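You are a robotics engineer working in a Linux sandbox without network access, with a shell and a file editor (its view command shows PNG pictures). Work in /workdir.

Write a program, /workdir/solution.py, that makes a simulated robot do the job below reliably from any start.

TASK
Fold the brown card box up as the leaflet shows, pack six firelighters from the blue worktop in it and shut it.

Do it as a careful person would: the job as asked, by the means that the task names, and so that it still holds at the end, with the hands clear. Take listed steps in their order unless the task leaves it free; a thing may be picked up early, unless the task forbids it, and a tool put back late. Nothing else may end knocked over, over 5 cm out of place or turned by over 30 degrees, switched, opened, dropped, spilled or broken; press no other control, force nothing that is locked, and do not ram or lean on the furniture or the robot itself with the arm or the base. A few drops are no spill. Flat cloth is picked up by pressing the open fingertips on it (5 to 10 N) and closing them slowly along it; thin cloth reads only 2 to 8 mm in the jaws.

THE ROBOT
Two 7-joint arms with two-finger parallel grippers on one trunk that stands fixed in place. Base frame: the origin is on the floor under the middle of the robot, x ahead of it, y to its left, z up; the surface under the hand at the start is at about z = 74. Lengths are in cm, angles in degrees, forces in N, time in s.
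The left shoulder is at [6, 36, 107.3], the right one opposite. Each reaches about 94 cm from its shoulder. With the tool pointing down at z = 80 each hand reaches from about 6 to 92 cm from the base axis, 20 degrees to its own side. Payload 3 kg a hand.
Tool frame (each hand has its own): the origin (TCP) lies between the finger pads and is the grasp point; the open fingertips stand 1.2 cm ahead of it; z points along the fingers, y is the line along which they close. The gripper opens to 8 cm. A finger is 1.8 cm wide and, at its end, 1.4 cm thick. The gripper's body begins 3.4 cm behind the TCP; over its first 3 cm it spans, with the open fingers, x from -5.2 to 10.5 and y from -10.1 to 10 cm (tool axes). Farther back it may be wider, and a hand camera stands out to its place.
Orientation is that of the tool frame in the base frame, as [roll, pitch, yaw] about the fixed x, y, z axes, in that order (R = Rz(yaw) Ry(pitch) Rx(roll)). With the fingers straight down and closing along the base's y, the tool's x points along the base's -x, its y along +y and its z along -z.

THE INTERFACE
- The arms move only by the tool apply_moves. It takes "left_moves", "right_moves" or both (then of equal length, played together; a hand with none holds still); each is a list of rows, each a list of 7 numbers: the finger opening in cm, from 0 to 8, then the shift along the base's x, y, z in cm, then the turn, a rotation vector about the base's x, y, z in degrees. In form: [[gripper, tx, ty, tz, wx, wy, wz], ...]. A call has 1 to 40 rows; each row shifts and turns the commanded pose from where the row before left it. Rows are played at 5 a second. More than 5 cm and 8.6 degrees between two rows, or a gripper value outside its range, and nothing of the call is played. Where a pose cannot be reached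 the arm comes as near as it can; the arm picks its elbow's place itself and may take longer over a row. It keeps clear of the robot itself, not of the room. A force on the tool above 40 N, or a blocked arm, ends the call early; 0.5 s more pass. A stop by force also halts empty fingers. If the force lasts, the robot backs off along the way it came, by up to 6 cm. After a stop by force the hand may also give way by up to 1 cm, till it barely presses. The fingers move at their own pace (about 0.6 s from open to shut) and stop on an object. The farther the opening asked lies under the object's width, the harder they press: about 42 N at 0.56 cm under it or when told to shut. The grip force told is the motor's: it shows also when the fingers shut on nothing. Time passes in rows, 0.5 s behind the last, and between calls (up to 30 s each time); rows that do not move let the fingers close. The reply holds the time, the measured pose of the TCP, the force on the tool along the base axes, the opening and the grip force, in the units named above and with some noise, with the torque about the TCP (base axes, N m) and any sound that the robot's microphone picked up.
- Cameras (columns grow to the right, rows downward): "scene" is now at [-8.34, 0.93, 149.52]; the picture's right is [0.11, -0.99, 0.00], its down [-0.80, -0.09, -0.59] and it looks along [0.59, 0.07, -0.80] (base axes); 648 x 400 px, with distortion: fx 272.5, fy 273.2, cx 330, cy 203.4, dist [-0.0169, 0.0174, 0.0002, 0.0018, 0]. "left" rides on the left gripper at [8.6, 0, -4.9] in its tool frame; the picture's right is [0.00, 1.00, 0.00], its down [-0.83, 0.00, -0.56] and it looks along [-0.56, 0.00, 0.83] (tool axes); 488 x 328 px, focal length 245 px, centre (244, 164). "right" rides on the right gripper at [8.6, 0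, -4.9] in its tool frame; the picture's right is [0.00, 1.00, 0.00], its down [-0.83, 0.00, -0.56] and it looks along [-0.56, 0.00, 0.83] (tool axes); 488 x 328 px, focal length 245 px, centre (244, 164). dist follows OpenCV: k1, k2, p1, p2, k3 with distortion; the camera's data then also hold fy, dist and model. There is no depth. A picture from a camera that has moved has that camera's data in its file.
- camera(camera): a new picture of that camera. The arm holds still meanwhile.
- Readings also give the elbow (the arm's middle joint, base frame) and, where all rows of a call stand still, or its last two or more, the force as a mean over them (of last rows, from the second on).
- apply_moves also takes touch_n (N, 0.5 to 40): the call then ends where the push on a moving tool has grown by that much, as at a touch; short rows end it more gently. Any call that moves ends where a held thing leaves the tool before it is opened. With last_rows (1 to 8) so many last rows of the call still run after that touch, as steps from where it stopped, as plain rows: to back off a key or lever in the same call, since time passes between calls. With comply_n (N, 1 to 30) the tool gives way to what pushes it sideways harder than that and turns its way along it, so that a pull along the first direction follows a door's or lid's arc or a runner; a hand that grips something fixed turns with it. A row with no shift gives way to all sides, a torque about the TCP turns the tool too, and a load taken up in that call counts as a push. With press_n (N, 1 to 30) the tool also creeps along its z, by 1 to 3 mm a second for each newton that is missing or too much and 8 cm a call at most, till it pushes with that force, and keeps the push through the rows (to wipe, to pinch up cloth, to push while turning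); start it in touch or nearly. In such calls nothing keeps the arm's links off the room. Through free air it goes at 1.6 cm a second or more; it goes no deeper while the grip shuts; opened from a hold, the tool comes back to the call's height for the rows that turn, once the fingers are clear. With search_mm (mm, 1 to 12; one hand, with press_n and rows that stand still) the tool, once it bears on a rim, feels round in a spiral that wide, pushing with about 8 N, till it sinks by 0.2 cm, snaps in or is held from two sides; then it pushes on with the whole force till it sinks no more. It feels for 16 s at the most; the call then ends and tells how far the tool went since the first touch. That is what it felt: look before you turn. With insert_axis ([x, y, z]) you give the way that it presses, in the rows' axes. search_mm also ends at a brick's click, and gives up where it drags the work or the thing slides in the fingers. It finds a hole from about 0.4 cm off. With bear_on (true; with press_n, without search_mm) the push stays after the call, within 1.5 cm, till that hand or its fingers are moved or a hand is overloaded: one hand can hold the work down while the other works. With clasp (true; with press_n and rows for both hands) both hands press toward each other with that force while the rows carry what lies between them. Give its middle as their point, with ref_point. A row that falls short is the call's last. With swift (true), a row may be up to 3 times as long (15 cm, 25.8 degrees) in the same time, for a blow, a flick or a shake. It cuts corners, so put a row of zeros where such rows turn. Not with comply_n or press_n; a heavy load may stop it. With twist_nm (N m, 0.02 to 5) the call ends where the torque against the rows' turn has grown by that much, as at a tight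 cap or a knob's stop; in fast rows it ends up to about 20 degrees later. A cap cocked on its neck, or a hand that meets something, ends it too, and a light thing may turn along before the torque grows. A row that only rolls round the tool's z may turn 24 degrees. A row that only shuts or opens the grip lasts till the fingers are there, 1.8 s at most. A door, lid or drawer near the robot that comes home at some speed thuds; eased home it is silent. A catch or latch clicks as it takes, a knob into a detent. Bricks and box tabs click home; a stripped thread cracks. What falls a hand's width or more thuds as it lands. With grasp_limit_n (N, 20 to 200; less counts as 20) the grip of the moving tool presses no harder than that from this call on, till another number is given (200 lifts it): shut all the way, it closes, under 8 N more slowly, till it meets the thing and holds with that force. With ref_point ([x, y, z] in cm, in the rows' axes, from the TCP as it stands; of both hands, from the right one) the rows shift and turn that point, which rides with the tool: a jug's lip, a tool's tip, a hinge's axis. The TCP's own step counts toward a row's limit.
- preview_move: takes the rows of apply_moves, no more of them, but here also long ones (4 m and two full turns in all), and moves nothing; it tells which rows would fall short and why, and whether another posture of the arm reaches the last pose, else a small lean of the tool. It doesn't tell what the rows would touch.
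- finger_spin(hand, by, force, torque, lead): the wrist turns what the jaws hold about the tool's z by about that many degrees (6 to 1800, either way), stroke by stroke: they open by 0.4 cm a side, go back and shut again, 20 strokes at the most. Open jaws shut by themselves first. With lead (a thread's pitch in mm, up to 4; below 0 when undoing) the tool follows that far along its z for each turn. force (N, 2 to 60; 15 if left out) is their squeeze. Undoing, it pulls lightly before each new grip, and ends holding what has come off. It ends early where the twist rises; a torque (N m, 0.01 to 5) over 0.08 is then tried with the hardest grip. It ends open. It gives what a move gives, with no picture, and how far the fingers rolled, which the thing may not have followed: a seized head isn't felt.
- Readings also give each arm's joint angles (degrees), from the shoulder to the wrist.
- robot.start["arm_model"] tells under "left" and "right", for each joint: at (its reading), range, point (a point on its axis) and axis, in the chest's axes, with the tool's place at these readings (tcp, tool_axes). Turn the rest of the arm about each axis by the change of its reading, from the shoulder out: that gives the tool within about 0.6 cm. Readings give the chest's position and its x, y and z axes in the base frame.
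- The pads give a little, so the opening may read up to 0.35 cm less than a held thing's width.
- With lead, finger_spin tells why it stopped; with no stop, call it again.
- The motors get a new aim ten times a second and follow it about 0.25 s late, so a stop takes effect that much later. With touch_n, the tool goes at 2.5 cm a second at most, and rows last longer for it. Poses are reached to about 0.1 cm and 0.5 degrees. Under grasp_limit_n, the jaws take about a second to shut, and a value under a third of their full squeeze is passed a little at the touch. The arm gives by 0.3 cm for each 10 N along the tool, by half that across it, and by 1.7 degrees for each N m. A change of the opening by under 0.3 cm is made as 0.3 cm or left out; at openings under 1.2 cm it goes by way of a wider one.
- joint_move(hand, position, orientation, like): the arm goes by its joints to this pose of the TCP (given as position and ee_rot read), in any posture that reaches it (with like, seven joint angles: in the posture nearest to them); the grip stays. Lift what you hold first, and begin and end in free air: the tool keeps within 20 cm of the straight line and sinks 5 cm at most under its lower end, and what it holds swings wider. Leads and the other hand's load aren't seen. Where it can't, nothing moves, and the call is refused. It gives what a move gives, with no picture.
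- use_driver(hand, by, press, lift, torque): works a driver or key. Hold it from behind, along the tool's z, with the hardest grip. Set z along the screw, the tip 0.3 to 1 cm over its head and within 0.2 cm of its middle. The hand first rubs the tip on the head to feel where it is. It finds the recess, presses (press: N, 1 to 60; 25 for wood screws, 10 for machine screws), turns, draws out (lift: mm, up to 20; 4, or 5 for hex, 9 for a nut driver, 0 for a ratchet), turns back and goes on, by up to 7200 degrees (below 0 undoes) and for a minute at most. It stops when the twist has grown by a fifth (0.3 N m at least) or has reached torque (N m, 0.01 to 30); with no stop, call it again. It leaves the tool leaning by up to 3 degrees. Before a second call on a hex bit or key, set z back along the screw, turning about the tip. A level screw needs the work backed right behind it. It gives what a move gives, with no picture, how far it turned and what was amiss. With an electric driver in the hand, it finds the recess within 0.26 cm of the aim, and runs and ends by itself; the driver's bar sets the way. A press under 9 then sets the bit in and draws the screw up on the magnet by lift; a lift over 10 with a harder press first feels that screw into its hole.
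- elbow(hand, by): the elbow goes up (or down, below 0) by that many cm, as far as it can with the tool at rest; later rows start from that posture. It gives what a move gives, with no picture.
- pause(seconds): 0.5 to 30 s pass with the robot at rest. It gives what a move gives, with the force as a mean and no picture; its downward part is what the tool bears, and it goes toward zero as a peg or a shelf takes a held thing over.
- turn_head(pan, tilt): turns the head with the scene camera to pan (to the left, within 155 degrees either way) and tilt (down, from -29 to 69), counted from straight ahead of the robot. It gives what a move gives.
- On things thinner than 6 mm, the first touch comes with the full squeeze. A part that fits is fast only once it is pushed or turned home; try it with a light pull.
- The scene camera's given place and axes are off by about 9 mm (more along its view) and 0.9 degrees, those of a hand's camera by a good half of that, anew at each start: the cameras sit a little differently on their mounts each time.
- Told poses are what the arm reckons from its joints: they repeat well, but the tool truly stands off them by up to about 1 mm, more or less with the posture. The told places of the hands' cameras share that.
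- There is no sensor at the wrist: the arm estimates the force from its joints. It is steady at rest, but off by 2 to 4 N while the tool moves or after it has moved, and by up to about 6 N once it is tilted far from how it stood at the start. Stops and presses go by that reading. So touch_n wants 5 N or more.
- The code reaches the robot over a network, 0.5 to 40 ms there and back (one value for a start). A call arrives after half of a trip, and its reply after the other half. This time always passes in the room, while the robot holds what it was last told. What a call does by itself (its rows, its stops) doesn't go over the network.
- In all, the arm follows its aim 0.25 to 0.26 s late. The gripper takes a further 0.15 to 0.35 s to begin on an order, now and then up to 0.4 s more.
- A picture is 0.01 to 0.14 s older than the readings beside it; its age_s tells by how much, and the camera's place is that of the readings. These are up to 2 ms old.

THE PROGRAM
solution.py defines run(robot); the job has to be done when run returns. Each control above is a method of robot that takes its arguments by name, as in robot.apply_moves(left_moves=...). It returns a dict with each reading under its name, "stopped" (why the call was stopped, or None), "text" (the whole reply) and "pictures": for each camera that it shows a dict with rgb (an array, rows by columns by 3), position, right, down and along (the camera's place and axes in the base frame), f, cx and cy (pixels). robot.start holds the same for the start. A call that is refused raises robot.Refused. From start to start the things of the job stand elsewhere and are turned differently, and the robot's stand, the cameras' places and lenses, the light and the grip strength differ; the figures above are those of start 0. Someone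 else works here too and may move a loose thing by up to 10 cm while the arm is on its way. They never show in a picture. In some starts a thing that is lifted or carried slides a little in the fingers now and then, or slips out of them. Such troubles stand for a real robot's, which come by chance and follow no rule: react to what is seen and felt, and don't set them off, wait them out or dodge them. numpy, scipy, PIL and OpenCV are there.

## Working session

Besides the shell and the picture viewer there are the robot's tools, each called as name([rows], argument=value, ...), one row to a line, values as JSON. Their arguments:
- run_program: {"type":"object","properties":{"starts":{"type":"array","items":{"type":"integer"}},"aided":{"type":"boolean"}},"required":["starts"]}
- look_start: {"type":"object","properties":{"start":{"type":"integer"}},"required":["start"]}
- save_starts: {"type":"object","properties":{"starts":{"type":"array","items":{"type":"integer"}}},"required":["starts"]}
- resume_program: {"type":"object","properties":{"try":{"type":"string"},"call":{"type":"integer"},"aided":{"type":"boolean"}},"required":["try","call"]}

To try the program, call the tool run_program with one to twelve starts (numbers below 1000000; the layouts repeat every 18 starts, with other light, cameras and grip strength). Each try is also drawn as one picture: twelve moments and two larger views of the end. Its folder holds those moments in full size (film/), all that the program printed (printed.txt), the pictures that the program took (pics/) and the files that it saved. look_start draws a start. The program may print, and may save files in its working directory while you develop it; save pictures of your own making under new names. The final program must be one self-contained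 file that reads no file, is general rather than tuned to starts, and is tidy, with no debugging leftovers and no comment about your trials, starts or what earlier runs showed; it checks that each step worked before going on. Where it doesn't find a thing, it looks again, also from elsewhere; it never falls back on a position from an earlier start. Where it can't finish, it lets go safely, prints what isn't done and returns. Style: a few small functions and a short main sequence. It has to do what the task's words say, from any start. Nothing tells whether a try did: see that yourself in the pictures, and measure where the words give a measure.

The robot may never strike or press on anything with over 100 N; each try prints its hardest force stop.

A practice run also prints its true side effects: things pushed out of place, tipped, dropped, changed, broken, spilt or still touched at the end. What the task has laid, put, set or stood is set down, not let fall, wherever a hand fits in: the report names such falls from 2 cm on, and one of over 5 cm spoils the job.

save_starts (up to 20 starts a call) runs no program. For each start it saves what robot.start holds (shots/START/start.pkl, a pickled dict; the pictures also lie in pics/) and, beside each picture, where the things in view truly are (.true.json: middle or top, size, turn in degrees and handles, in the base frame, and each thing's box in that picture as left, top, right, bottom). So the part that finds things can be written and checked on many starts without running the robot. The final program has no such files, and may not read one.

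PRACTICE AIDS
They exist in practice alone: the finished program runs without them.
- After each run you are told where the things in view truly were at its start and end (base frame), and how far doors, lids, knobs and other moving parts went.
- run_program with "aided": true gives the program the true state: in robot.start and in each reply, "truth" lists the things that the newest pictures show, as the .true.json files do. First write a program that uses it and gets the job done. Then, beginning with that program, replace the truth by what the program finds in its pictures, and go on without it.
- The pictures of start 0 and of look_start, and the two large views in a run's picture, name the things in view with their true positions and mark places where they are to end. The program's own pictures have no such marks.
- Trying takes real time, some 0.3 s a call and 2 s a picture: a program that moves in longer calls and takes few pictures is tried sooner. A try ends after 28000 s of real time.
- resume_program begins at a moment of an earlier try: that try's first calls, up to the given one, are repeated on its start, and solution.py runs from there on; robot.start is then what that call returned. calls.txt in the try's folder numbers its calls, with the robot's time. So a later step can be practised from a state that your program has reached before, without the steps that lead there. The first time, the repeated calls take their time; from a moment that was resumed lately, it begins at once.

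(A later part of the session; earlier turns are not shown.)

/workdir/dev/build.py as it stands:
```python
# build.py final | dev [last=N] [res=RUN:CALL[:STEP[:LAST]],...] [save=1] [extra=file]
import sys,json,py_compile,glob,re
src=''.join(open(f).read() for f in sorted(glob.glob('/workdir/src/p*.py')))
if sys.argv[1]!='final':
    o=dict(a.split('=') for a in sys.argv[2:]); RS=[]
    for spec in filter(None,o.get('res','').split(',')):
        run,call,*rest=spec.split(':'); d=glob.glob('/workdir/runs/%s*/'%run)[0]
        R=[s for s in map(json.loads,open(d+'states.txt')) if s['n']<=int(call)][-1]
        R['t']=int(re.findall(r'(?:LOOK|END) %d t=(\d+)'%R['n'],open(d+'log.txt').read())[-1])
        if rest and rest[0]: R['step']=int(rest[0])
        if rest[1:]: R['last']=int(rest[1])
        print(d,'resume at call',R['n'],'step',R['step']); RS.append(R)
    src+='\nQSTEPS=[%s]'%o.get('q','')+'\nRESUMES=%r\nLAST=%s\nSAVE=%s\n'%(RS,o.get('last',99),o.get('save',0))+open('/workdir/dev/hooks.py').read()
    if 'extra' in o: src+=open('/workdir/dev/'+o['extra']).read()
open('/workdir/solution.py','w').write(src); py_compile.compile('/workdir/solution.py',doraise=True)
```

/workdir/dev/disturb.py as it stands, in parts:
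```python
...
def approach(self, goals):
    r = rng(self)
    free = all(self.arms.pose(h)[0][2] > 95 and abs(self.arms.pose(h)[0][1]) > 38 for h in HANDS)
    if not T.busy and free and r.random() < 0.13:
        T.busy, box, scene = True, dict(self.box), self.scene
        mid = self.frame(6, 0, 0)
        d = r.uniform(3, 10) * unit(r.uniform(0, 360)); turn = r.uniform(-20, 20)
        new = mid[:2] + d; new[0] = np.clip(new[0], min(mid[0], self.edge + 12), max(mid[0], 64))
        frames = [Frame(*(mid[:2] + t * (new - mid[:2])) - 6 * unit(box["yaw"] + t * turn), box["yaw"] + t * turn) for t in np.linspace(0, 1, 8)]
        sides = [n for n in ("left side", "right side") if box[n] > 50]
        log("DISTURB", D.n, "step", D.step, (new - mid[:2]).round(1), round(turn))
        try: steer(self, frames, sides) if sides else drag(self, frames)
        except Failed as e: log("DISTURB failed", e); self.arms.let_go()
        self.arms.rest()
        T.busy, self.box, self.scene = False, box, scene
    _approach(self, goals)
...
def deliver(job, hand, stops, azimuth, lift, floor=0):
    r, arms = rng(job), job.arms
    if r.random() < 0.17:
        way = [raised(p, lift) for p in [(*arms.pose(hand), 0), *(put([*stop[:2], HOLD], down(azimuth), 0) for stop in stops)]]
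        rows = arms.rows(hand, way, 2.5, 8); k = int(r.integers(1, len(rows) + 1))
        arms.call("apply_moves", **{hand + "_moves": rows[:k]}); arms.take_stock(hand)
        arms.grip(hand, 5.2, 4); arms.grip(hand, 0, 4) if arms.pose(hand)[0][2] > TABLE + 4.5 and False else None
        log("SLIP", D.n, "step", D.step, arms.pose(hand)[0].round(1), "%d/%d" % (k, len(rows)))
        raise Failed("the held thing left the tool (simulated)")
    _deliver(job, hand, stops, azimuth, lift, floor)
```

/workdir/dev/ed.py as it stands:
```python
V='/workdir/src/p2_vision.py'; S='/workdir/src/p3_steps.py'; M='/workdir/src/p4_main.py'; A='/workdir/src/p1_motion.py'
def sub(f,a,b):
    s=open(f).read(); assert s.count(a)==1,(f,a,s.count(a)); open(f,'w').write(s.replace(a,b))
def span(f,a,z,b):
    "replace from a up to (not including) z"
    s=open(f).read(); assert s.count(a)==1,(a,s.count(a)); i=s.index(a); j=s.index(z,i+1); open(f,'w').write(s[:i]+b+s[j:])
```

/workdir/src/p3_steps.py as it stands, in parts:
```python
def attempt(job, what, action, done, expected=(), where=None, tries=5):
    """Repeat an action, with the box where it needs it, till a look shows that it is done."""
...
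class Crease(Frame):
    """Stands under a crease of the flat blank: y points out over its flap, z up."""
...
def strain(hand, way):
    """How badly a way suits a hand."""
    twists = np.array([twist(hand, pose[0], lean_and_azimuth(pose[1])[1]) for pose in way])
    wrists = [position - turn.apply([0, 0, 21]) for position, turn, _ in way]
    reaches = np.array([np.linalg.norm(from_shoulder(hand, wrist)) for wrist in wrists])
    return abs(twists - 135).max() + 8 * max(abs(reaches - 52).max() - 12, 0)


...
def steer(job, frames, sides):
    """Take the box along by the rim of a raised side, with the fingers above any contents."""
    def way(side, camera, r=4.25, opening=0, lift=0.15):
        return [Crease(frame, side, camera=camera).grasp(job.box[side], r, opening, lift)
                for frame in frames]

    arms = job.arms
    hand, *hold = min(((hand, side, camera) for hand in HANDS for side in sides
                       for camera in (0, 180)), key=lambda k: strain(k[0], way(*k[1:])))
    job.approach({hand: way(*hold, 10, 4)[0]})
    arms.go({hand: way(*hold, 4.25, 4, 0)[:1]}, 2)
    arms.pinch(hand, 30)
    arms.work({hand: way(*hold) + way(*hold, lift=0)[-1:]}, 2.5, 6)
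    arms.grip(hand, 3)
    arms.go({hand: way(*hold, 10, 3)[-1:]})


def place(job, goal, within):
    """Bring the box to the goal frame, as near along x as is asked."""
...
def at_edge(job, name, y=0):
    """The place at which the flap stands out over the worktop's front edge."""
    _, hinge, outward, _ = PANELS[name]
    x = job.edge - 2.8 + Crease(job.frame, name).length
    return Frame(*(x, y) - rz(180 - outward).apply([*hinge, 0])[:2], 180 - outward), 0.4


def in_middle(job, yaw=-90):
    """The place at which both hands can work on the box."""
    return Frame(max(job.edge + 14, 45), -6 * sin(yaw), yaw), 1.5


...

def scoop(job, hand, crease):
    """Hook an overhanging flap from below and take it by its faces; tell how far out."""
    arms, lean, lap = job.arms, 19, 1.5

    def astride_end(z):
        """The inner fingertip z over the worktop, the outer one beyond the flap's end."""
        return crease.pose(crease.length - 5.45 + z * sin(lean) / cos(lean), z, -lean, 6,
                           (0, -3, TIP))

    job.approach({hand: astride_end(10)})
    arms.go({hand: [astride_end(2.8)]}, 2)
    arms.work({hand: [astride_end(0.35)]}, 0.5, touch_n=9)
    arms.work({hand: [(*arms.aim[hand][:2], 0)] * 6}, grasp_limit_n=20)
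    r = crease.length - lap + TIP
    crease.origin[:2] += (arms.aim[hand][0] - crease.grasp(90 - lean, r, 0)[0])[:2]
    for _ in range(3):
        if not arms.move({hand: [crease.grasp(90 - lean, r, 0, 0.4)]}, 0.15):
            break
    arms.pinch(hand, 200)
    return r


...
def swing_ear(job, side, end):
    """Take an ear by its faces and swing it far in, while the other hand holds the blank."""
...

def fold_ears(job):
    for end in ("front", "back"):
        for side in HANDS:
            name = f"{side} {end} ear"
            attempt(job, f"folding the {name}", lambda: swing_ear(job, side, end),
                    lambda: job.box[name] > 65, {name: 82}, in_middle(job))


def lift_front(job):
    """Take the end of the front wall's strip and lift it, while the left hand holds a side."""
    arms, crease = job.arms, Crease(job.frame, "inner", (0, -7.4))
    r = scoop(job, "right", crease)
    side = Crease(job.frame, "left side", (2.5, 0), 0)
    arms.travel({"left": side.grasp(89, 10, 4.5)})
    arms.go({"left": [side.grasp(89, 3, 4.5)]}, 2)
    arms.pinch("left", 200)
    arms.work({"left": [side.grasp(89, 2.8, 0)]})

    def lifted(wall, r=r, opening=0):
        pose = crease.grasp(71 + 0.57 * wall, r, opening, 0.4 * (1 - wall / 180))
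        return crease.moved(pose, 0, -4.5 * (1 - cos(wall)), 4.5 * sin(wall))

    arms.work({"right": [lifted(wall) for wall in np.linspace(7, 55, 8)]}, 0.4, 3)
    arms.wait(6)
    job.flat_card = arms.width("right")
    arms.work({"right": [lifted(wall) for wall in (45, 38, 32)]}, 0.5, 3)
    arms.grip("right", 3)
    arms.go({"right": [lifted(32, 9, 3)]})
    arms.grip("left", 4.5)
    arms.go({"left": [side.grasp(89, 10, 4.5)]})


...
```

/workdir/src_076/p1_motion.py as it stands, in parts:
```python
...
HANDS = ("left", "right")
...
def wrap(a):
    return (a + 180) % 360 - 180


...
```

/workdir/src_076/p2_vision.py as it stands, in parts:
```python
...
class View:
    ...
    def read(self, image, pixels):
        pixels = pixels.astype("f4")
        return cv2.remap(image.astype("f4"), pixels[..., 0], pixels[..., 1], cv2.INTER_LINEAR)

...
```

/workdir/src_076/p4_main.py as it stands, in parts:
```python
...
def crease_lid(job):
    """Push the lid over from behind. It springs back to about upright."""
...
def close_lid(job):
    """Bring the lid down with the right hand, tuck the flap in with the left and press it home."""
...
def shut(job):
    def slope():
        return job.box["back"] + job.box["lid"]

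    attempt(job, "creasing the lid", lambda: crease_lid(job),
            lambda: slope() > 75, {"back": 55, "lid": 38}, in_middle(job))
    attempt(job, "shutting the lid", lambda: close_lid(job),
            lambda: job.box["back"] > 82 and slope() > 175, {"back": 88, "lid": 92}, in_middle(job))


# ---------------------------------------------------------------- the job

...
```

```bash
cd /workdir; cat > /tmp/e.py <<'E'
exec(open('/workdir/dev/ed.py').read())
sub(S,'def scoop(job, hand, crease):','def scoop(job, hand, crease, height):')
sub(S,'crease.length - 5.45 + z','crease.length - 5.5 + z')
sub(S,'astride_end(0.35)','astride_end(height)')
sub(S,'''Crease(job.frame, name)
    r = scoop(job, "right", crease)''','''Crease(job.frame, name)
    r = scoop(job, "right", crease, 0.5)''')
sub(S,'''(0, -7.4))
    r = scoop(job, "right", crease)''','''(0, -7.4))
    r = scoop(job, "right", crease, 0.35)''')
span(S,'''    arms = job.arms
    hand, *hold = min(''','    job.approach({hand: way(*hold, 10, 4)[0]})','''    arms = job.arms
    cameras = (0, 180) if job.box["back"] + job.box["lid"] < 50 else (180,)   # clear of the lid
    hand, *hold = min(((hand, side, camera) for hand in HANDS for side in sides
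                       for camera in cameras), key=lambda k: strain(k[0], way(*k[1:])))
''')
span(S,'def fold_ears(job):','def lift_front(job):','''def fold_ears(job):
    def folded(name):
        """An ear hardly shows over the blank, but falls short if the blank has turned with it."""
        return job.box[name] > 65 and abs(wrap(job.box["yaw"] - in_middle(job)[0].yaw)) < 8

    for end in ("front", "back"):
        for side in HANDS:
            name = f"{side} {end} ear"
            attempt(job, f"folding the {name}", lambda: swing_ear(job, side, end),
                    lambda: folded(name), {name: 82}, in_middle(job))


''')
span(M,'''    attempt(job, "creasing the lid"''','# ---------------------------------------------------------------- the job','''    def bring_down():
        attempt(job, "creasing the lid", lambda: crease_lid(job),
                lambda: slope() > 75, {"back": 55, "lid": 38}, in_middle(job))
        place(job, *in_middle(job))
        close_lid(job)

    attempt(job, "shutting the lid", bring_down,
            lambda: job.box["back"] > 82 and slope() > 175, {"back": 88, "lid": 92})


''')
E
python3 /tmp/e.py; for d in runs/07[167]_start*; do awk '/^DO creasing/{f=1} f&&/^LOOK/{print; exit}' $d/log.txt | grep -o "back:[0-9/]* lid:[0-9/]*" | tr '\n' ';'; done; echo; for d in runs/07[167]_start*; do awk '/^STEP 8/{f=1} f&&/^LOOK/{print; exit}' $d/log.txt | grep -o "back:[0-9/]*\( lid:[0-9/]*\)\?" | tr '\n' ';'; done; echo;  for d in runs/07[16]_start*; do awk '/^DO folding/{f=1} f&&/^LOOK/{print; f=0}' $d/log.txt | sed 's/.*t=[0-9]* \[ *[^ ]* *[^ ]* *\([^]]*\)\].*/\1/' | tr '\n' ' '; done | tr ' ' '\n' | grep . | sort -n | sed -n '1p;2p;$p'
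```

```text
back:49/42 lid:38/37;back:49/41 lid:39/37;back:49/41 lid:39/36;back:57/41 lid:28/37;back:49/41 lid:39/37;back:50/41 lid:39/37;back:49/41 lid:39/36;back:49/41 lid:40/37;back:48/41 lid:40/37;back:49/41 lid:39/37;back:48/42 lid:40/37;back:57/41 lid:29/36;back:49/41 lid:39/37;back:50/41 lid:38/37;back:49/41 lid:39/37;back:48/41 lid:41/37;back:48/41 lid:40/37;back:49/41 lid:39/37;back:48/42 lid:40/37;back:50/41 lid:38/36;back:50/41 lid:39/37;back:49/41 lid:39/36;back:49/41 lid:39/37;
back:41/42;back:41/41;back:42/41;back:42/41;back:42/41;back:42/41;back:41/41;back:40/41;back:41/41;back:42/41;back:41/42;back:41/41;back:43/41;back:40/41;back:42/42;back:41/41;back:41/41;back:41/41;back:42/42;back:41/41;back:41/41;back:38/41 lid:5/0;back:40/41;back:41/41;
-91.2
-91.
-89.
```

```bash
cd /workdir; sed -i 's/r.random() < 0.13:/r.random() < (0.3 if D.step == 8 else 0.08):/; s/if r.random() < 0.17:/if r.random() < 0.17 and D.step == 1:/' dev/disturb.py; python3 dev/build.py dev extra=disturb.py
```

```text
(no output)
```

run_program(starts=[27,29,30,32,33,35], aided=true)

```text
start 27: the program ran to its end; ended at 1747 s after 907 calls; force stops 0; side effects: none; picture: runs/078_start27/film.png
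truly, at the start (base frame, cm): brown card box middle [48.0, -7.9, 74.1], turned -91.0 degrees; firelighter middle [53.5, 17.8, 75.3], turned -3.0 degrees; brown card box inside top [48.2, -7.9, 74.3], turned -91.0 degrees; firelighter middle [34.3, 18.5, 75.3], turned -32.0 degrees; firelighter middle [42.8, 11.0, 75.3], turned -101.0 degrees; firelighter middle [34.5, -40.5, 75.3], turned 128.0 degrees; firelighter middle [45.5, -29.5, 75.3], turned 167.0 degrees; firelighter middle [35.5, -32.3, 75.3], turned 89.0 degrees; brown card box left front ear middle [39.0, 3.4, 74.1], turned to 0.0 degrees (shut 90.0, open 0.0); brown card box left side middle [48.3, 3.2, 74.1], turned to 0.0 degrees (shut 90.0, open 0.0); brown card box front wall middle [38.9, -7.7, 74.1], turned to -0.0 degrees (shut 90.0, open 0.0); brown card box wall top middle [36.6, -7.7, 74.1], turned to -0.0 degrees (shut 90.0, open 0.0); brown card box inner wall middle [34.4, -7.6, 74.1], turned to 0.0 degrees (shut 90.0, open 0.0); brown card box right side middle [47.8, -19.0, 74.1], turned to 0.0 degrees (shut 90.0, open 0.0); brown card box left back ear middle [57.3, 3.0, 74.1], turned to 0.0 degrees (shut 90.0, open 0.0); brown card box right front ear middle [38.5, -18.8, 74.1], turned to 0.0 degrees (shut 90.0, open 0.0)
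truly, at the end (base frame, cm): brown card box inside top [44.8, 6.6, 74.3], turned 178.0 degrees; brown card box wall top middle [45.0, 13.6, 78.1], turned to 85.0 degrees (shut 90.0, open 0.0); brown card box front wall middle [45.0, 14.0, 76.1], turned to 89.2 degrees (shut 90.0, open 0.0); brown card box inner wall middle [45.0, 13.3, 76.2], turned to 93.9 degrees (shut 90.0, open 0.0); brown card box lid flap middle [45.0, 12.8, 76.7], turned to 86.5 degrees (shut 90.0, open 0.0); brown card box lid middle [44.7, 6.1, 78.1], turned to 92.6 degrees (shut 90.0, open 0.0); brown card box left side middle [53.9, 6.5, 76.1], turned to 91.0 degrees (shut 90.0, open 0.0); brown card box right lid wing middle [36.2, 6.6, 76.7], turned to 95.6 degrees (shut 90.0, open 0.0); brown card box right side middle [35.6, 7.1, 76.1], turned to 89.0 degrees (shut 90.0, open 0.0)
truly, parts that move: brown card box left front ear turns from 90 (shut) to 0 (open) degrees: 0 at the start, -26.6 to 140.9 on the way, 89.5 at the end; brown card box left side turns from 90 (shut) to 0 (open) degrees: 0 at the start, 0 to 147.4 on the way, 91 at the end; brown card box front wall turns from 90 (shut) to 0 (open) degrees: -0 at the start, -0.1 to 90.7 on the way, 89.2 at the end; brown card box wall top turns from 90 (shut) to 0 (open) degrees: -0 at the start, -0.1 to 97.2 on the way, 85 at the end; brown card box inner wall turns from 90 (shut) to 0 (open) degrees: 0 at the start, 0 to 105.5 on the way, 93.9 at the end; brown card box right side turns from 90 (shut) to 0 (open) degrees: 0 at the start, 0 to 149 on the way, 89 at the end; brown card box left back ear turns from 90 (shut) to 0 (open) degrees: 0 at the start, -27.1 to 139.2 on the way, 89.3 at the end; brown card box right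 front ear turns from 90 (shut) to 0 (open) degrees: 0 at the start, -30.9 to 139.9 on the way, 89.5 at the end
clearing the worktop: the held thing left the tool (simulated)
shutting the lid: the box has been moved
shutting the lid: the box has been moved
moving the box: the box has been moved
The box is folded, packed and shut.

start 29: the program ran to its end; ended at 1787 s after 928 calls; force stops 0; side effects: none; picture: runs/078_start29/film.png
truly, at the start (base frame, cm): brown card box middle [53.4, -3.1, 74.1], turned -94.0 degrees; firelighter middle [52.0, 16.4, 75.3], turned -101.0 degrees; brown card box inside top [53.5, -3.1, 74.3], turned -94.0 degrees; firelighter middle [56.8, -39.9, 75.3], turned 70.0 degrees; firelighter middle [57.3, 26.7, 75.3], turned -15.0 degrees; firelighter middle [53.0, -25.2, 75.3], turned 50.0 degrees; firelighter middle [59.1, 17.8, 75.3], turned 7.0 degrees; firelighter middle [66.7, -20.6, 75.3], turned 137.0 degrees; brown card box right back ear middle [61.6, -14.8, 74.1], turned to 0.0 degrees (shut 90.0, open 0.0); brown card box right lid wing middle [70.5, -14.6, 74.1], turned to 0.0 degrees (shut 90.0, open 0.0); brown card box left side middle [54.2, 8.0, 74.1], turned to 0.0 degrees (shut 90.0, open 0.0); brown card box left front ear middle [45.0, 8.6, 74.1], turned to 0.0 degrees (shut 90.0, open 0.0); brown card box right side middle [52.5, -14.2, 74.1], turned to 0.0 degrees (shut 90.0, open 0.0); brown card box left back ear middle [63.2, 7.3, 74.1], turned to 0.0 degrees (shut 90.0, open 0.0); brown card box back wall middle [62.5, -3.8, 74.1], turned to -0.0 degrees (shut 90.0, open 0.0); brown card box lid middle [71.0, -4.4, 74.1], turned to 0.0 degrees (shut 90.0, open 0.0)
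truly, at the end (base frame, cm): brown card box inside top [49.2, 6.1, 74.3], turned -180.0 degrees; brown card box wall top middle [49.2, 13.1, 78.1], turned to 83.7 degrees (shut 90.0, open 0.0); brown card box front wall middle [49.2, 13.4, 76.1], turned to 89.2 degrees (shut 90.0, open 0.0); brown card box inner wall middle [49.2, 12.7, 76.2], turned to 95.2 degrees (shut 90.0, open 0.0); brown card box lid flap middle [49.2, 12.3, 76.6], turned to 86.2 degrees (shut 90.0, open 0.0); brown card box lid middle [49.2, 5.5, 78.1], turned to 92.9 degrees (shut 90.0, open 0.0); brown card box left side middle [58.4, 6.3, 76.1], turned to 88.9 degrees (shut 90.0, open 0.0); brown card box right lid wing middle [40.6, 5.8, 76.6], turned to 92.5 degrees (shut 90.0, open 0.0); brown card box right side middle [40.0, 6.2, 76.1], turned to 88.9 degrees (shut 90.0, open 0.0)
truly, parts that move: brown card box right back ear turns from 90 (shut) to 0 (open) degrees: 0 at the start, -41.4 to 138.6 on the way, 89.2 at the end; brown card box right lid wing turns from 90 (shut) to 0 (open) degrees: 0 at the start, 0 to 156.2 on the way, 92.5 at the end; brown card box left side turns from 90 (shut) to 0 (open) degrees: 0 at the start, 0 to 153.1 on the way, 88.9 at the end; brown card box left front ear turns from 90 (shut) to 0 (open) degrees: 0 at the start, -46 to 141 on the way, 89.5 at the end; brown card box right side turns from 90 (shut) to 0 (open) degrees: 0 at the start, 0 to 151.5 on the way, 88.9 at the end; brown card box left back ear turns from 90 (shut) to 0 (open) degrees: 0 at the start, -46.5 to 139.2 on the way, 89.2 at the end; brown card box back wall turns from 90 (shut) to 0 (open) degrees: -0 at the start, -1.1 to 90.6 on the way, 86.7 at the end; brown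 card box lid turns from 90 (shut) to 0 (open) degrees: 0 at the start, -0.6 to 92.9 on the way, 92.9 at the end
moving the box: the box has been moved
moving the box: the box has been moved
moving the box: the box has been moved
The box is folded, packed and shut.

start 30: the program ran to its end; ended at 1832 s after 930 calls; force stops 0; side effects: none; picture: runs/078_start30/film.png
truly, at the start (base frame, cm): brown card box middle [56.1, 3.7, 74.1], turned -109.0 degrees; firelighter middle [76.4, 19.9, 75.3], turned -30.0 degrees; brown card box inside top [56.2, 3.6, 74.3], turned -109.0 degrees; firelighter middle [67.0, -23.7, 75.3], turned 161.0 degrees; firelighter middle [64.9, -34.0, 75.3], turned 84.0 degrees; firelighter middle [45.6, -17.1, 75.3], turned 83.0 degrees; firelighter middle [43.8, 26.2, 75.3], turned -71.0 degrees; firelighter middle [52.4, 36.0, 75.3], turned -20.0 degrees; brown card box left front ear middle [51.0, 17.2, 74.1], turned to 0.0 degrees (shut 90.0, open 0.0); brown card box left side middle [59.7, 14.2, 74.1], turned to 0.0 degrees (shut 90.0, open 0.0); brown card box left back ear middle [68.3, 11.1, 74.1], turned to 0.0 degrees (shut 90.0, open 0.0); brown card box front wall middle [47.5, 6.6, 74.1], turned to -0.0 degrees (shut 90.0, open 0.0); brown card box wall top middle [45.3, 7.4, 74.1], turned to -0.0 degrees (shut 90.0, open 0.0); brown card box right back ear middle [61.0, -9.8, 74.1], turned to 0.0 degrees (shut 90.0, open 0.0); brown card box inner wall middle [43.2, 8.1, 74.1], turned to 0.0 degrees (shut 90.0, open 0.0); brown card box right lid wing middle [69.7, -11.8, 74.1], turned to 0.0 degrees (shut 90.0, open 0.0)
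truly, at the end (base frame, cm): brown card box inside top [48.9, 6.3, 74.3], turned 180.0 degrees; brown card box wall top middle [49.0, 13.3, 78.1], turned to 87.1 degrees (shut 90.0, open 0.0); brown card box front wall middle [49.0, 13.7, 76.1], turned to 89.2 degrees (shut 90.0, open 0.0); brown card box inner wall middle [49.0, 13.0, 76.2], turned to 91.8 degrees (shut 90.0, open 0.0); brown card box lid flap middle [49.0, 12.5, 76.6], turned to 86.2 degrees (shut 90.0, open 0.0); brown card box lid middle [48.9, 5.8, 78.1], turned to 93.0 degrees (shut 90.0, open 0.0); brown card box left side middle [58.1, 6.4, 76.1], turned to 90.4 degrees (shut 90.0, open 0.0); brown card box right lid wing middle [40.3, 6.1, 76.6], turned to 93.1 degrees (shut 90.0, open 0.0); brown card box right side middle [39.8, 6.6, 76.1], turned to 89.0 degrees (shut 90.0, open 0.0)
truly, parts that move: brown card box left front ear turns from 90 (shut) to 0 (open) degrees: 0 at the start, -30.3 to 139.6 on the way, 89.5 at the end; brown card box left side turns from 90 (shut) to 0 (open) degrees: 0 at the start, 0 to 148.9 on the way, 90.4 at the end; brown card box left back ear turns from 90 (shut) to 0 (open) degrees: 0 at the start, -31 to 139.7 on the way, 89.3 at the end; brown card box front wall turns from 90 (shut) to 0 (open) degrees: -0 at the start, -0.2 to 90.7 on the way, 89.2 at the end; brown card box wall top turns from 90 (shut) to 0 (open) degrees: -0 at the start, -0.1 to 97.6 on the way, 87.1 at the end; brown card box right back ear turns from 90 (shut) to 0 (open) degrees: 0 at the start, -46.1 to 139.6 on the way, 89.2 at the end; brown card box inner wall turns from 90 (shut) to 0 (open) degrees: 0 at the start, 0 to 107.8 on the way, 91.8 at the end; brown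 card box right lid wing turns from 90 (shut) to 0 (open) degrees: 0 at the start, 0 to 157.6 on the way, 93.1 at the end
squaring the right side: the box has been moved
folding the right front ear: the box has been moved
moving the box: the box has been moved
breaking the wall's top: the box has been moved
The box is folded, packed and shut.

start 32: the program ran to its end; ended at 1804 s after 932 calls; force stops 2, the hardest at 43 N; side effects: none; picture: runs/078_start32/film.png
truly, at the start (base frame, cm): brown card box middle [52.7, -4.3, 74.1], turned -82.0 degrees; firelighter middle [61.5, 29.7, 75.3], turned -48.0 degrees; brown card box inside top [52.9, -4.3, 74.3], turned -82.0 degrees; firelighter middle [53.5, -41.0, 75.3], turned 82.0 degrees; firelighter middle [60.6, -32.3, 75.3], turned 154.0 degrees; firelighter middle [57.8, 20.1, 75.3], turned 5.0 degrees; firelighter middle [38.9, -23.1, 75.3], turned 90.0 degrees; firelighter middle [47.5, 17.2, 75.3], turned -123.0 degrees; brown card box right side middle [54.2, -15.3, 74.1], turned to 0.0 degrees (shut 90.0, open 0.0); brown card box right back ear middle [63.2, -14.0, 74.1], turned to 0.0 degrees (shut 90.0, open 0.0); brown card box right front ear middle [45.1, -16.6, 74.1], turned to 0.0 degrees (shut 90.0, open 0.0); brown card box left back ear middle [60.1, 7.9, 74.1], turned to 0.0 degrees (shut 90.0, open 0.0); brown card box right lid wing middle [71.9, -11.9, 74.1], turned to 0.0 degrees (shut 90.0, open 0.0); brown card box left side middle [51.2, 6.7, 74.1], turned to 0.0 degrees (shut 90.0, open 0.0); brown card box left lid wing middle [69.1, 8.2, 74.1], turned to 0.0 degrees (shut 90.0, open 0.0); brown card box back wall middle [61.7, -3.0, 74.1],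 turned to -0.0 degrees (shut 90.0, open 0.0)
truly, at the end (base frame, cm): brown card box inside top [44.9, 6.0, 74.3], turned -180.0 degrees; brown card box wall top middle [44.9, 13.1, 78.1], turned to 86.0 degrees (shut 90.0, open 0.0); brown card box front wall middle [44.9, 13.4, 76.1], turned to 89.2 degrees (shut 90.0, open 0.0); brown card box inner wall middle [44.9, 12.7, 76.2], turned to 92.9 degrees (shut 90.0, open 0.0); brown card box lid flap middle [44.9, 12.2, 76.6], turned to 87.4 degrees (shut 90.0, open 0.0); brown card box left side middle [54.1, 6.3, 76.1], turned to 89.9 degrees (shut 90.0, open 0.0); brown card box lid middle [44.9, 5.5, 78.1], turned to 91.9 degrees (shut 90.0, open 0.0); brown card box right lid wing middle [36.3, 5.7, 76.7], turned to 92.6 degrees (shut 90.0, open 0.0)
truly, parts that move: brown card box right side turns from 90 (shut) to 0 (open) degrees: 0 at the start, 0 to 149 on the way, 88.8 at the end; brown card box right back ear turns from 90 (shut) to 0 (open) degrees: 0 at the start, -31.6 to 138.9 on the way, 89.3 at the end; brown card box right front ear turns from 90 (shut) to 0 (open) degrees: 0 at the start, -30.9 to 140 on the way, 89.5 at the end; brown card box left back ear turns from 90 (shut) to 0 (open) degrees: 0 at the start, -43.8 to 140 on the way, 89.3 at the end; brown card box right lid wing turns from 90 (shut) to 0 (open) degrees: 0 at the start, 0 to 155.9 on the way, 92.6 at the end; brown card box left side turns from 90 (shut) to 0 (open) degrees: 0 at the start, 0 to 152.3 on the way, 89.9 at the end; brown card box left lid wing turns from 90 (shut) to 0 (open) degrees: 0 at the start, 0 to 157.9 on the way, 90.2 at the end; brown card box back wall turns from 90 (shut) to 0 (open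) degrees: -0 at the start, -0.3 to 90.6 on the way, 87.5 at the end
clearing the worktop: the held thing left the tool (simulated)
clearing the worktop: the held thing left the tool (simulated)
moving the box: the box has been moved
lifting the front wall: stopped in row 6 (right hand): the force on the tool changed by as much as was asked; the commanded pose now lies on the row's line, as far along as the tool got
standing the front wall up: the box has been moved
moving the box: the box has been moved
moving the box: the box has been moved
moving the box: the box has been moved
The box is folded, packed and shut.

start 33: the program ran to its end; ended at 1800 s after 943 calls; force stops 2, the hardest at 40 N; side effects: none; picture: runs/078_start33/film.png
truly, at the start (base frame, cm): brown card box middle [44.9, -5.6, 74.1], turned -73.0 degrees; firelighter middle [32.9, -26.1, 75.3], turned 30.0 degrees; brown card box inside top [45.0, -5.5, 74.3], turned -73.0 degrees; firelighter middle [57.8, -32.8, 75.3], turned 117.0 degrees; firelighter middle [53.1, 25.8, 75.3], turned 41.0 degrees; firelighter middle [53.0, -22.6, 75.3], turned 174.0 degrees; firelighter middle [36.3, 34.7, 75.3], turned -46.0 degrees; firelighter middle [33.2, 26.2, 75.3], turned -52.0 degrees; brown card box left lid wing middle [59.2, 9.3, 74.1], turned to 0.0 degrees (shut 90.0, open 0.0); brown card box left back ear middle [50.4, 7.6, 74.1], turned to 0.0 degrees (shut 90.0, open 0.0); brown card box right back ear middle [56.7, -13.6, 74.1], turned to 0.0 degrees (shut 90.0, open 0.0); brown card box right side middle [48.0, -16.2, 74.1], turned to 0.0 degrees (shut 90.0, open 0.0); brown card box left side middle [41.7, 5.1, 74.1], turned to 0.0 degrees (shut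 90.0, open 0.0); brown card box right lid wing middle [65.0, -10.2, 74.1], turned to 0.0 degrees (shut 90.0, open 0.0); brown card box lid middle [61.9, -0.5, 74.1], turned to 0.0 degrees (shut 90.0, open 0.0); brown card box lid flap middle [69.7, 1.8, 74.1], turned to 0.0 degrees (shut 90.0, open 0.0)
truly, at the end (base frame, cm): brown card box inside top [44.9, 6.0, 74.3], turned -180.0 degrees; brown card box wall top middle [44.9, 13.0, 78.1], turned to 86.0 degrees (shut 90.0, open 0.0); brown card box front wall middle [44.9, 13.4, 76.1], turned to 89.2 degrees (shut 90.0, open 0.0); brown card box lid flap middle [44.9, 12.2, 76.7], turned to 86.5 degrees (shut 90.0, open 0.0); brown card box inner wall middle [44.9, 12.6, 76.2], turned to 92.9 degrees (shut 90.0, open 0.0); brown card box lid middle [44.9, 5.4, 78.1], turned to 92.6 degrees (shut 90.0, open 0.0); brown card box left side middle [54.0, 6.2, 76.1], turned to 90.9 degrees (shut 90.0, open 0.0); brown card box right lid wing middle [36.3, 5.7, 76.7], turned to 94.1 degrees (shut 90.0, open 0.0)
truly, parts that move: brown card box left lid wing turns from 90 (shut) to 0 (open) degrees: 0 at the start, 0 to 156.5 on the way, 90 at the end; brown card box left back ear turns from 90 (shut) to 0 (open) degrees: 0 at the start, -28.7 to 140 on the way, 89.3 at the end; brown card box right back ear turns from 90 (shut) to 0 (open) degrees: 0 at the start, -27.8 to 138.6 on the way, 89.2 at the end; brown card box right side turns from 90 (shut) to 0 (open) degrees: 0 at the start, 0 to 147.9 on the way, 88.9 at the end; brown card box left side turns from 90 (shut) to 0 (open) degrees: 0 at the start, 0 to 148.3 on the way, 90.9 at the end; brown card box right lid wing turns from 90 (shut) to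 0 (open) degrees: 0 at the start, 0 to 158.6 on the way, 94.1 at the end; brown card box lid turns from 90 (shut) to 0 (open) degrees: 0 at the start, -0.7 to 92.6 on the way, 92.6 at the end; brown card box lid flap turns from 90 (shut) to 0 (open) degrees: 0 at the start, 0 to 117.4 on the way, 86.5 at the end
moving the box: stopped in row 6 (right hand): the force on the tool passed its limit at 40 N (the readings are from after the stop); the commanded pose is now the measured one
raising the left side: stopped in row 1 (right hand): the force on the tool passed its limit at 40 N (the readings are from after the stop); the commanded pose is now the measured one
folding the right back ear: the box has been moved
creasing the lid: the box has been moved
The box is folded, packed and shut.

start 35: the program ran to its end; ended at 1960 s after 1042 calls; force stops 1, the hardest at 40 N; side effects: none; picture: runs/078_start35/film.png
truly, at the start (base frame, cm): brown card box middle [46.2, 6.2, 74.1], turned -104.0 degrees; firelighter middle [37.4, 27.7, 75.3], turned -97.0 degrees; brown card box inside top [46.3, 6.2, 74.3], turned -104.0 degrees; firelighter middle [50.7, -22.7, 75.3], turned 128.0 degrees; firelighter middle [38.9, -16.8, 75.3], turned 94.0 degrees; firelighter middle [56.4, 35.3, 75.3], turned -80.0 degrees; firelighter middle [67.4, 26.8, 75.3], turned 28.0 degrees; firelighter middle [40.9, -26.2, 75.3], turned 118.0 degrees; brown card box right lid wing middle [61.2, -7.9, 74.1], turned to 0.0 degrees (shut 90.0, open 0.0); brown card box right back ear middle [52.4, -6.7, 74.1], turned to 0.0 degrees (shut 90.0, open 0.0); brown card box right side middle [43.5, -4.6, 74.1], turned to 0.0 degrees (shut 90.0, open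 0.0); brown card box lid middle [63.4, 2.0, 74.1], turned to 0.0 degrees (shut 90.0, open 0.0); brown card box back wall middle [55.0, 4.1, 74.1], turned to -0.0 degrees (shut 90.0, open 0.0); brown card box left side middle [48.8, 17.0, 74.1], turned to 0.0 degrees (shut 90.0, open 0.0); brown card box left front ear middle [39.8, 19.2, 74.1], turned to 0.0 degrees (shut 90.0, open 0.0); brown card box lid flap middle [71.3, 0.1, 74.1], turned to 0.0 degrees (shut 90.0, open 0.0)
truly, at the end (base frame, cm): brown card box inside top [45.0, 6.0, 74.3], turned 180.0 degrees; brown card box wall top middle [45.0, 13.0, 78.1], turned to 87.2 degrees (shut 90.0, open 0.0); brown card box front wall middle [45.0, 13.4, 76.1], turned to 89.2 degrees (shut 90.0, open 0.0); brown card box inner wall middle [45.0, 12.7, 76.2], turned to 91.8 degrees (shut 90.0, open 0.0); brown card box lid flap middle [45.0, 12.2, 76.5], turned to 86.9 degrees (shut 90.0, open 0.0); brown card box lid middle [44.9, 5.5, 78.0], turned to 92.5 degrees (shut 90.0, open 0.0); brown card box left side middle [54.1, 6.1, 76.1], turned to 88.9 degrees (shut 90.0, open 0.0); brown card box right lid wing middle [36.3, 5.8, 76.6], turned to 93.3 degrees (shut 90.0, open 0.0)
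truly, parts that move: brown card box right lid wing turns from 90 (shut) to 0 (open) degrees: 0 at the start, 0 to 156.9 on the way, 93.3 at the end; brown card box right back ear turns from 90 (shut) to 0 (open) degrees: 0 at the start, -35.5 to 138.8 on the way, 89.3 at the end; brown card box right side turns from 90 (shut) to 0 (open) degrees: 0 at the start, 0 to 150 on the way, 88.9 at the end; brown card box lid turns from 90 (shut) to 0 (open) degrees: 0 at the start, -0.6 to 92.5 on the way, 92.5 at the end; brown card box back wall turns from 90 (shut) to 0 (open) degrees: -0 at the start, -1.1 to 90.6 on the way, 87.5 at the end; brown card box left side turns from 90 (shut) to 0 (open) degrees: 0 at the start, -1 to 148.2 on the way, 88.9 at the end; brown card box left front ear turns from 90 (shut) to 0 (open) degrees: 0 at the start, -27.8 to 141.2 on the way, 89.5 at the end; brown card box lid flap turns from 90 (shut) to 0 (open) degrees: 0 at the start, 0 to 117.4 on the way, 86.9 at the end
clearing the worktop: the held thing left the tool (simulated)
raising the left side: stopped in row 1 (right hand): the force on the tool passed its limit at 40 N (the readings are from after the stop); the commanded pose is now the measured one
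squaring the right side: the box has been moved
locking the front wall: the fingers missed their hold
raising the back wall: the box has been moved
shutting the lid: the box has been moved
moving the box: the box has been moved
shutting the lid: the box has been moved
The box is folded, packed and shut.
```

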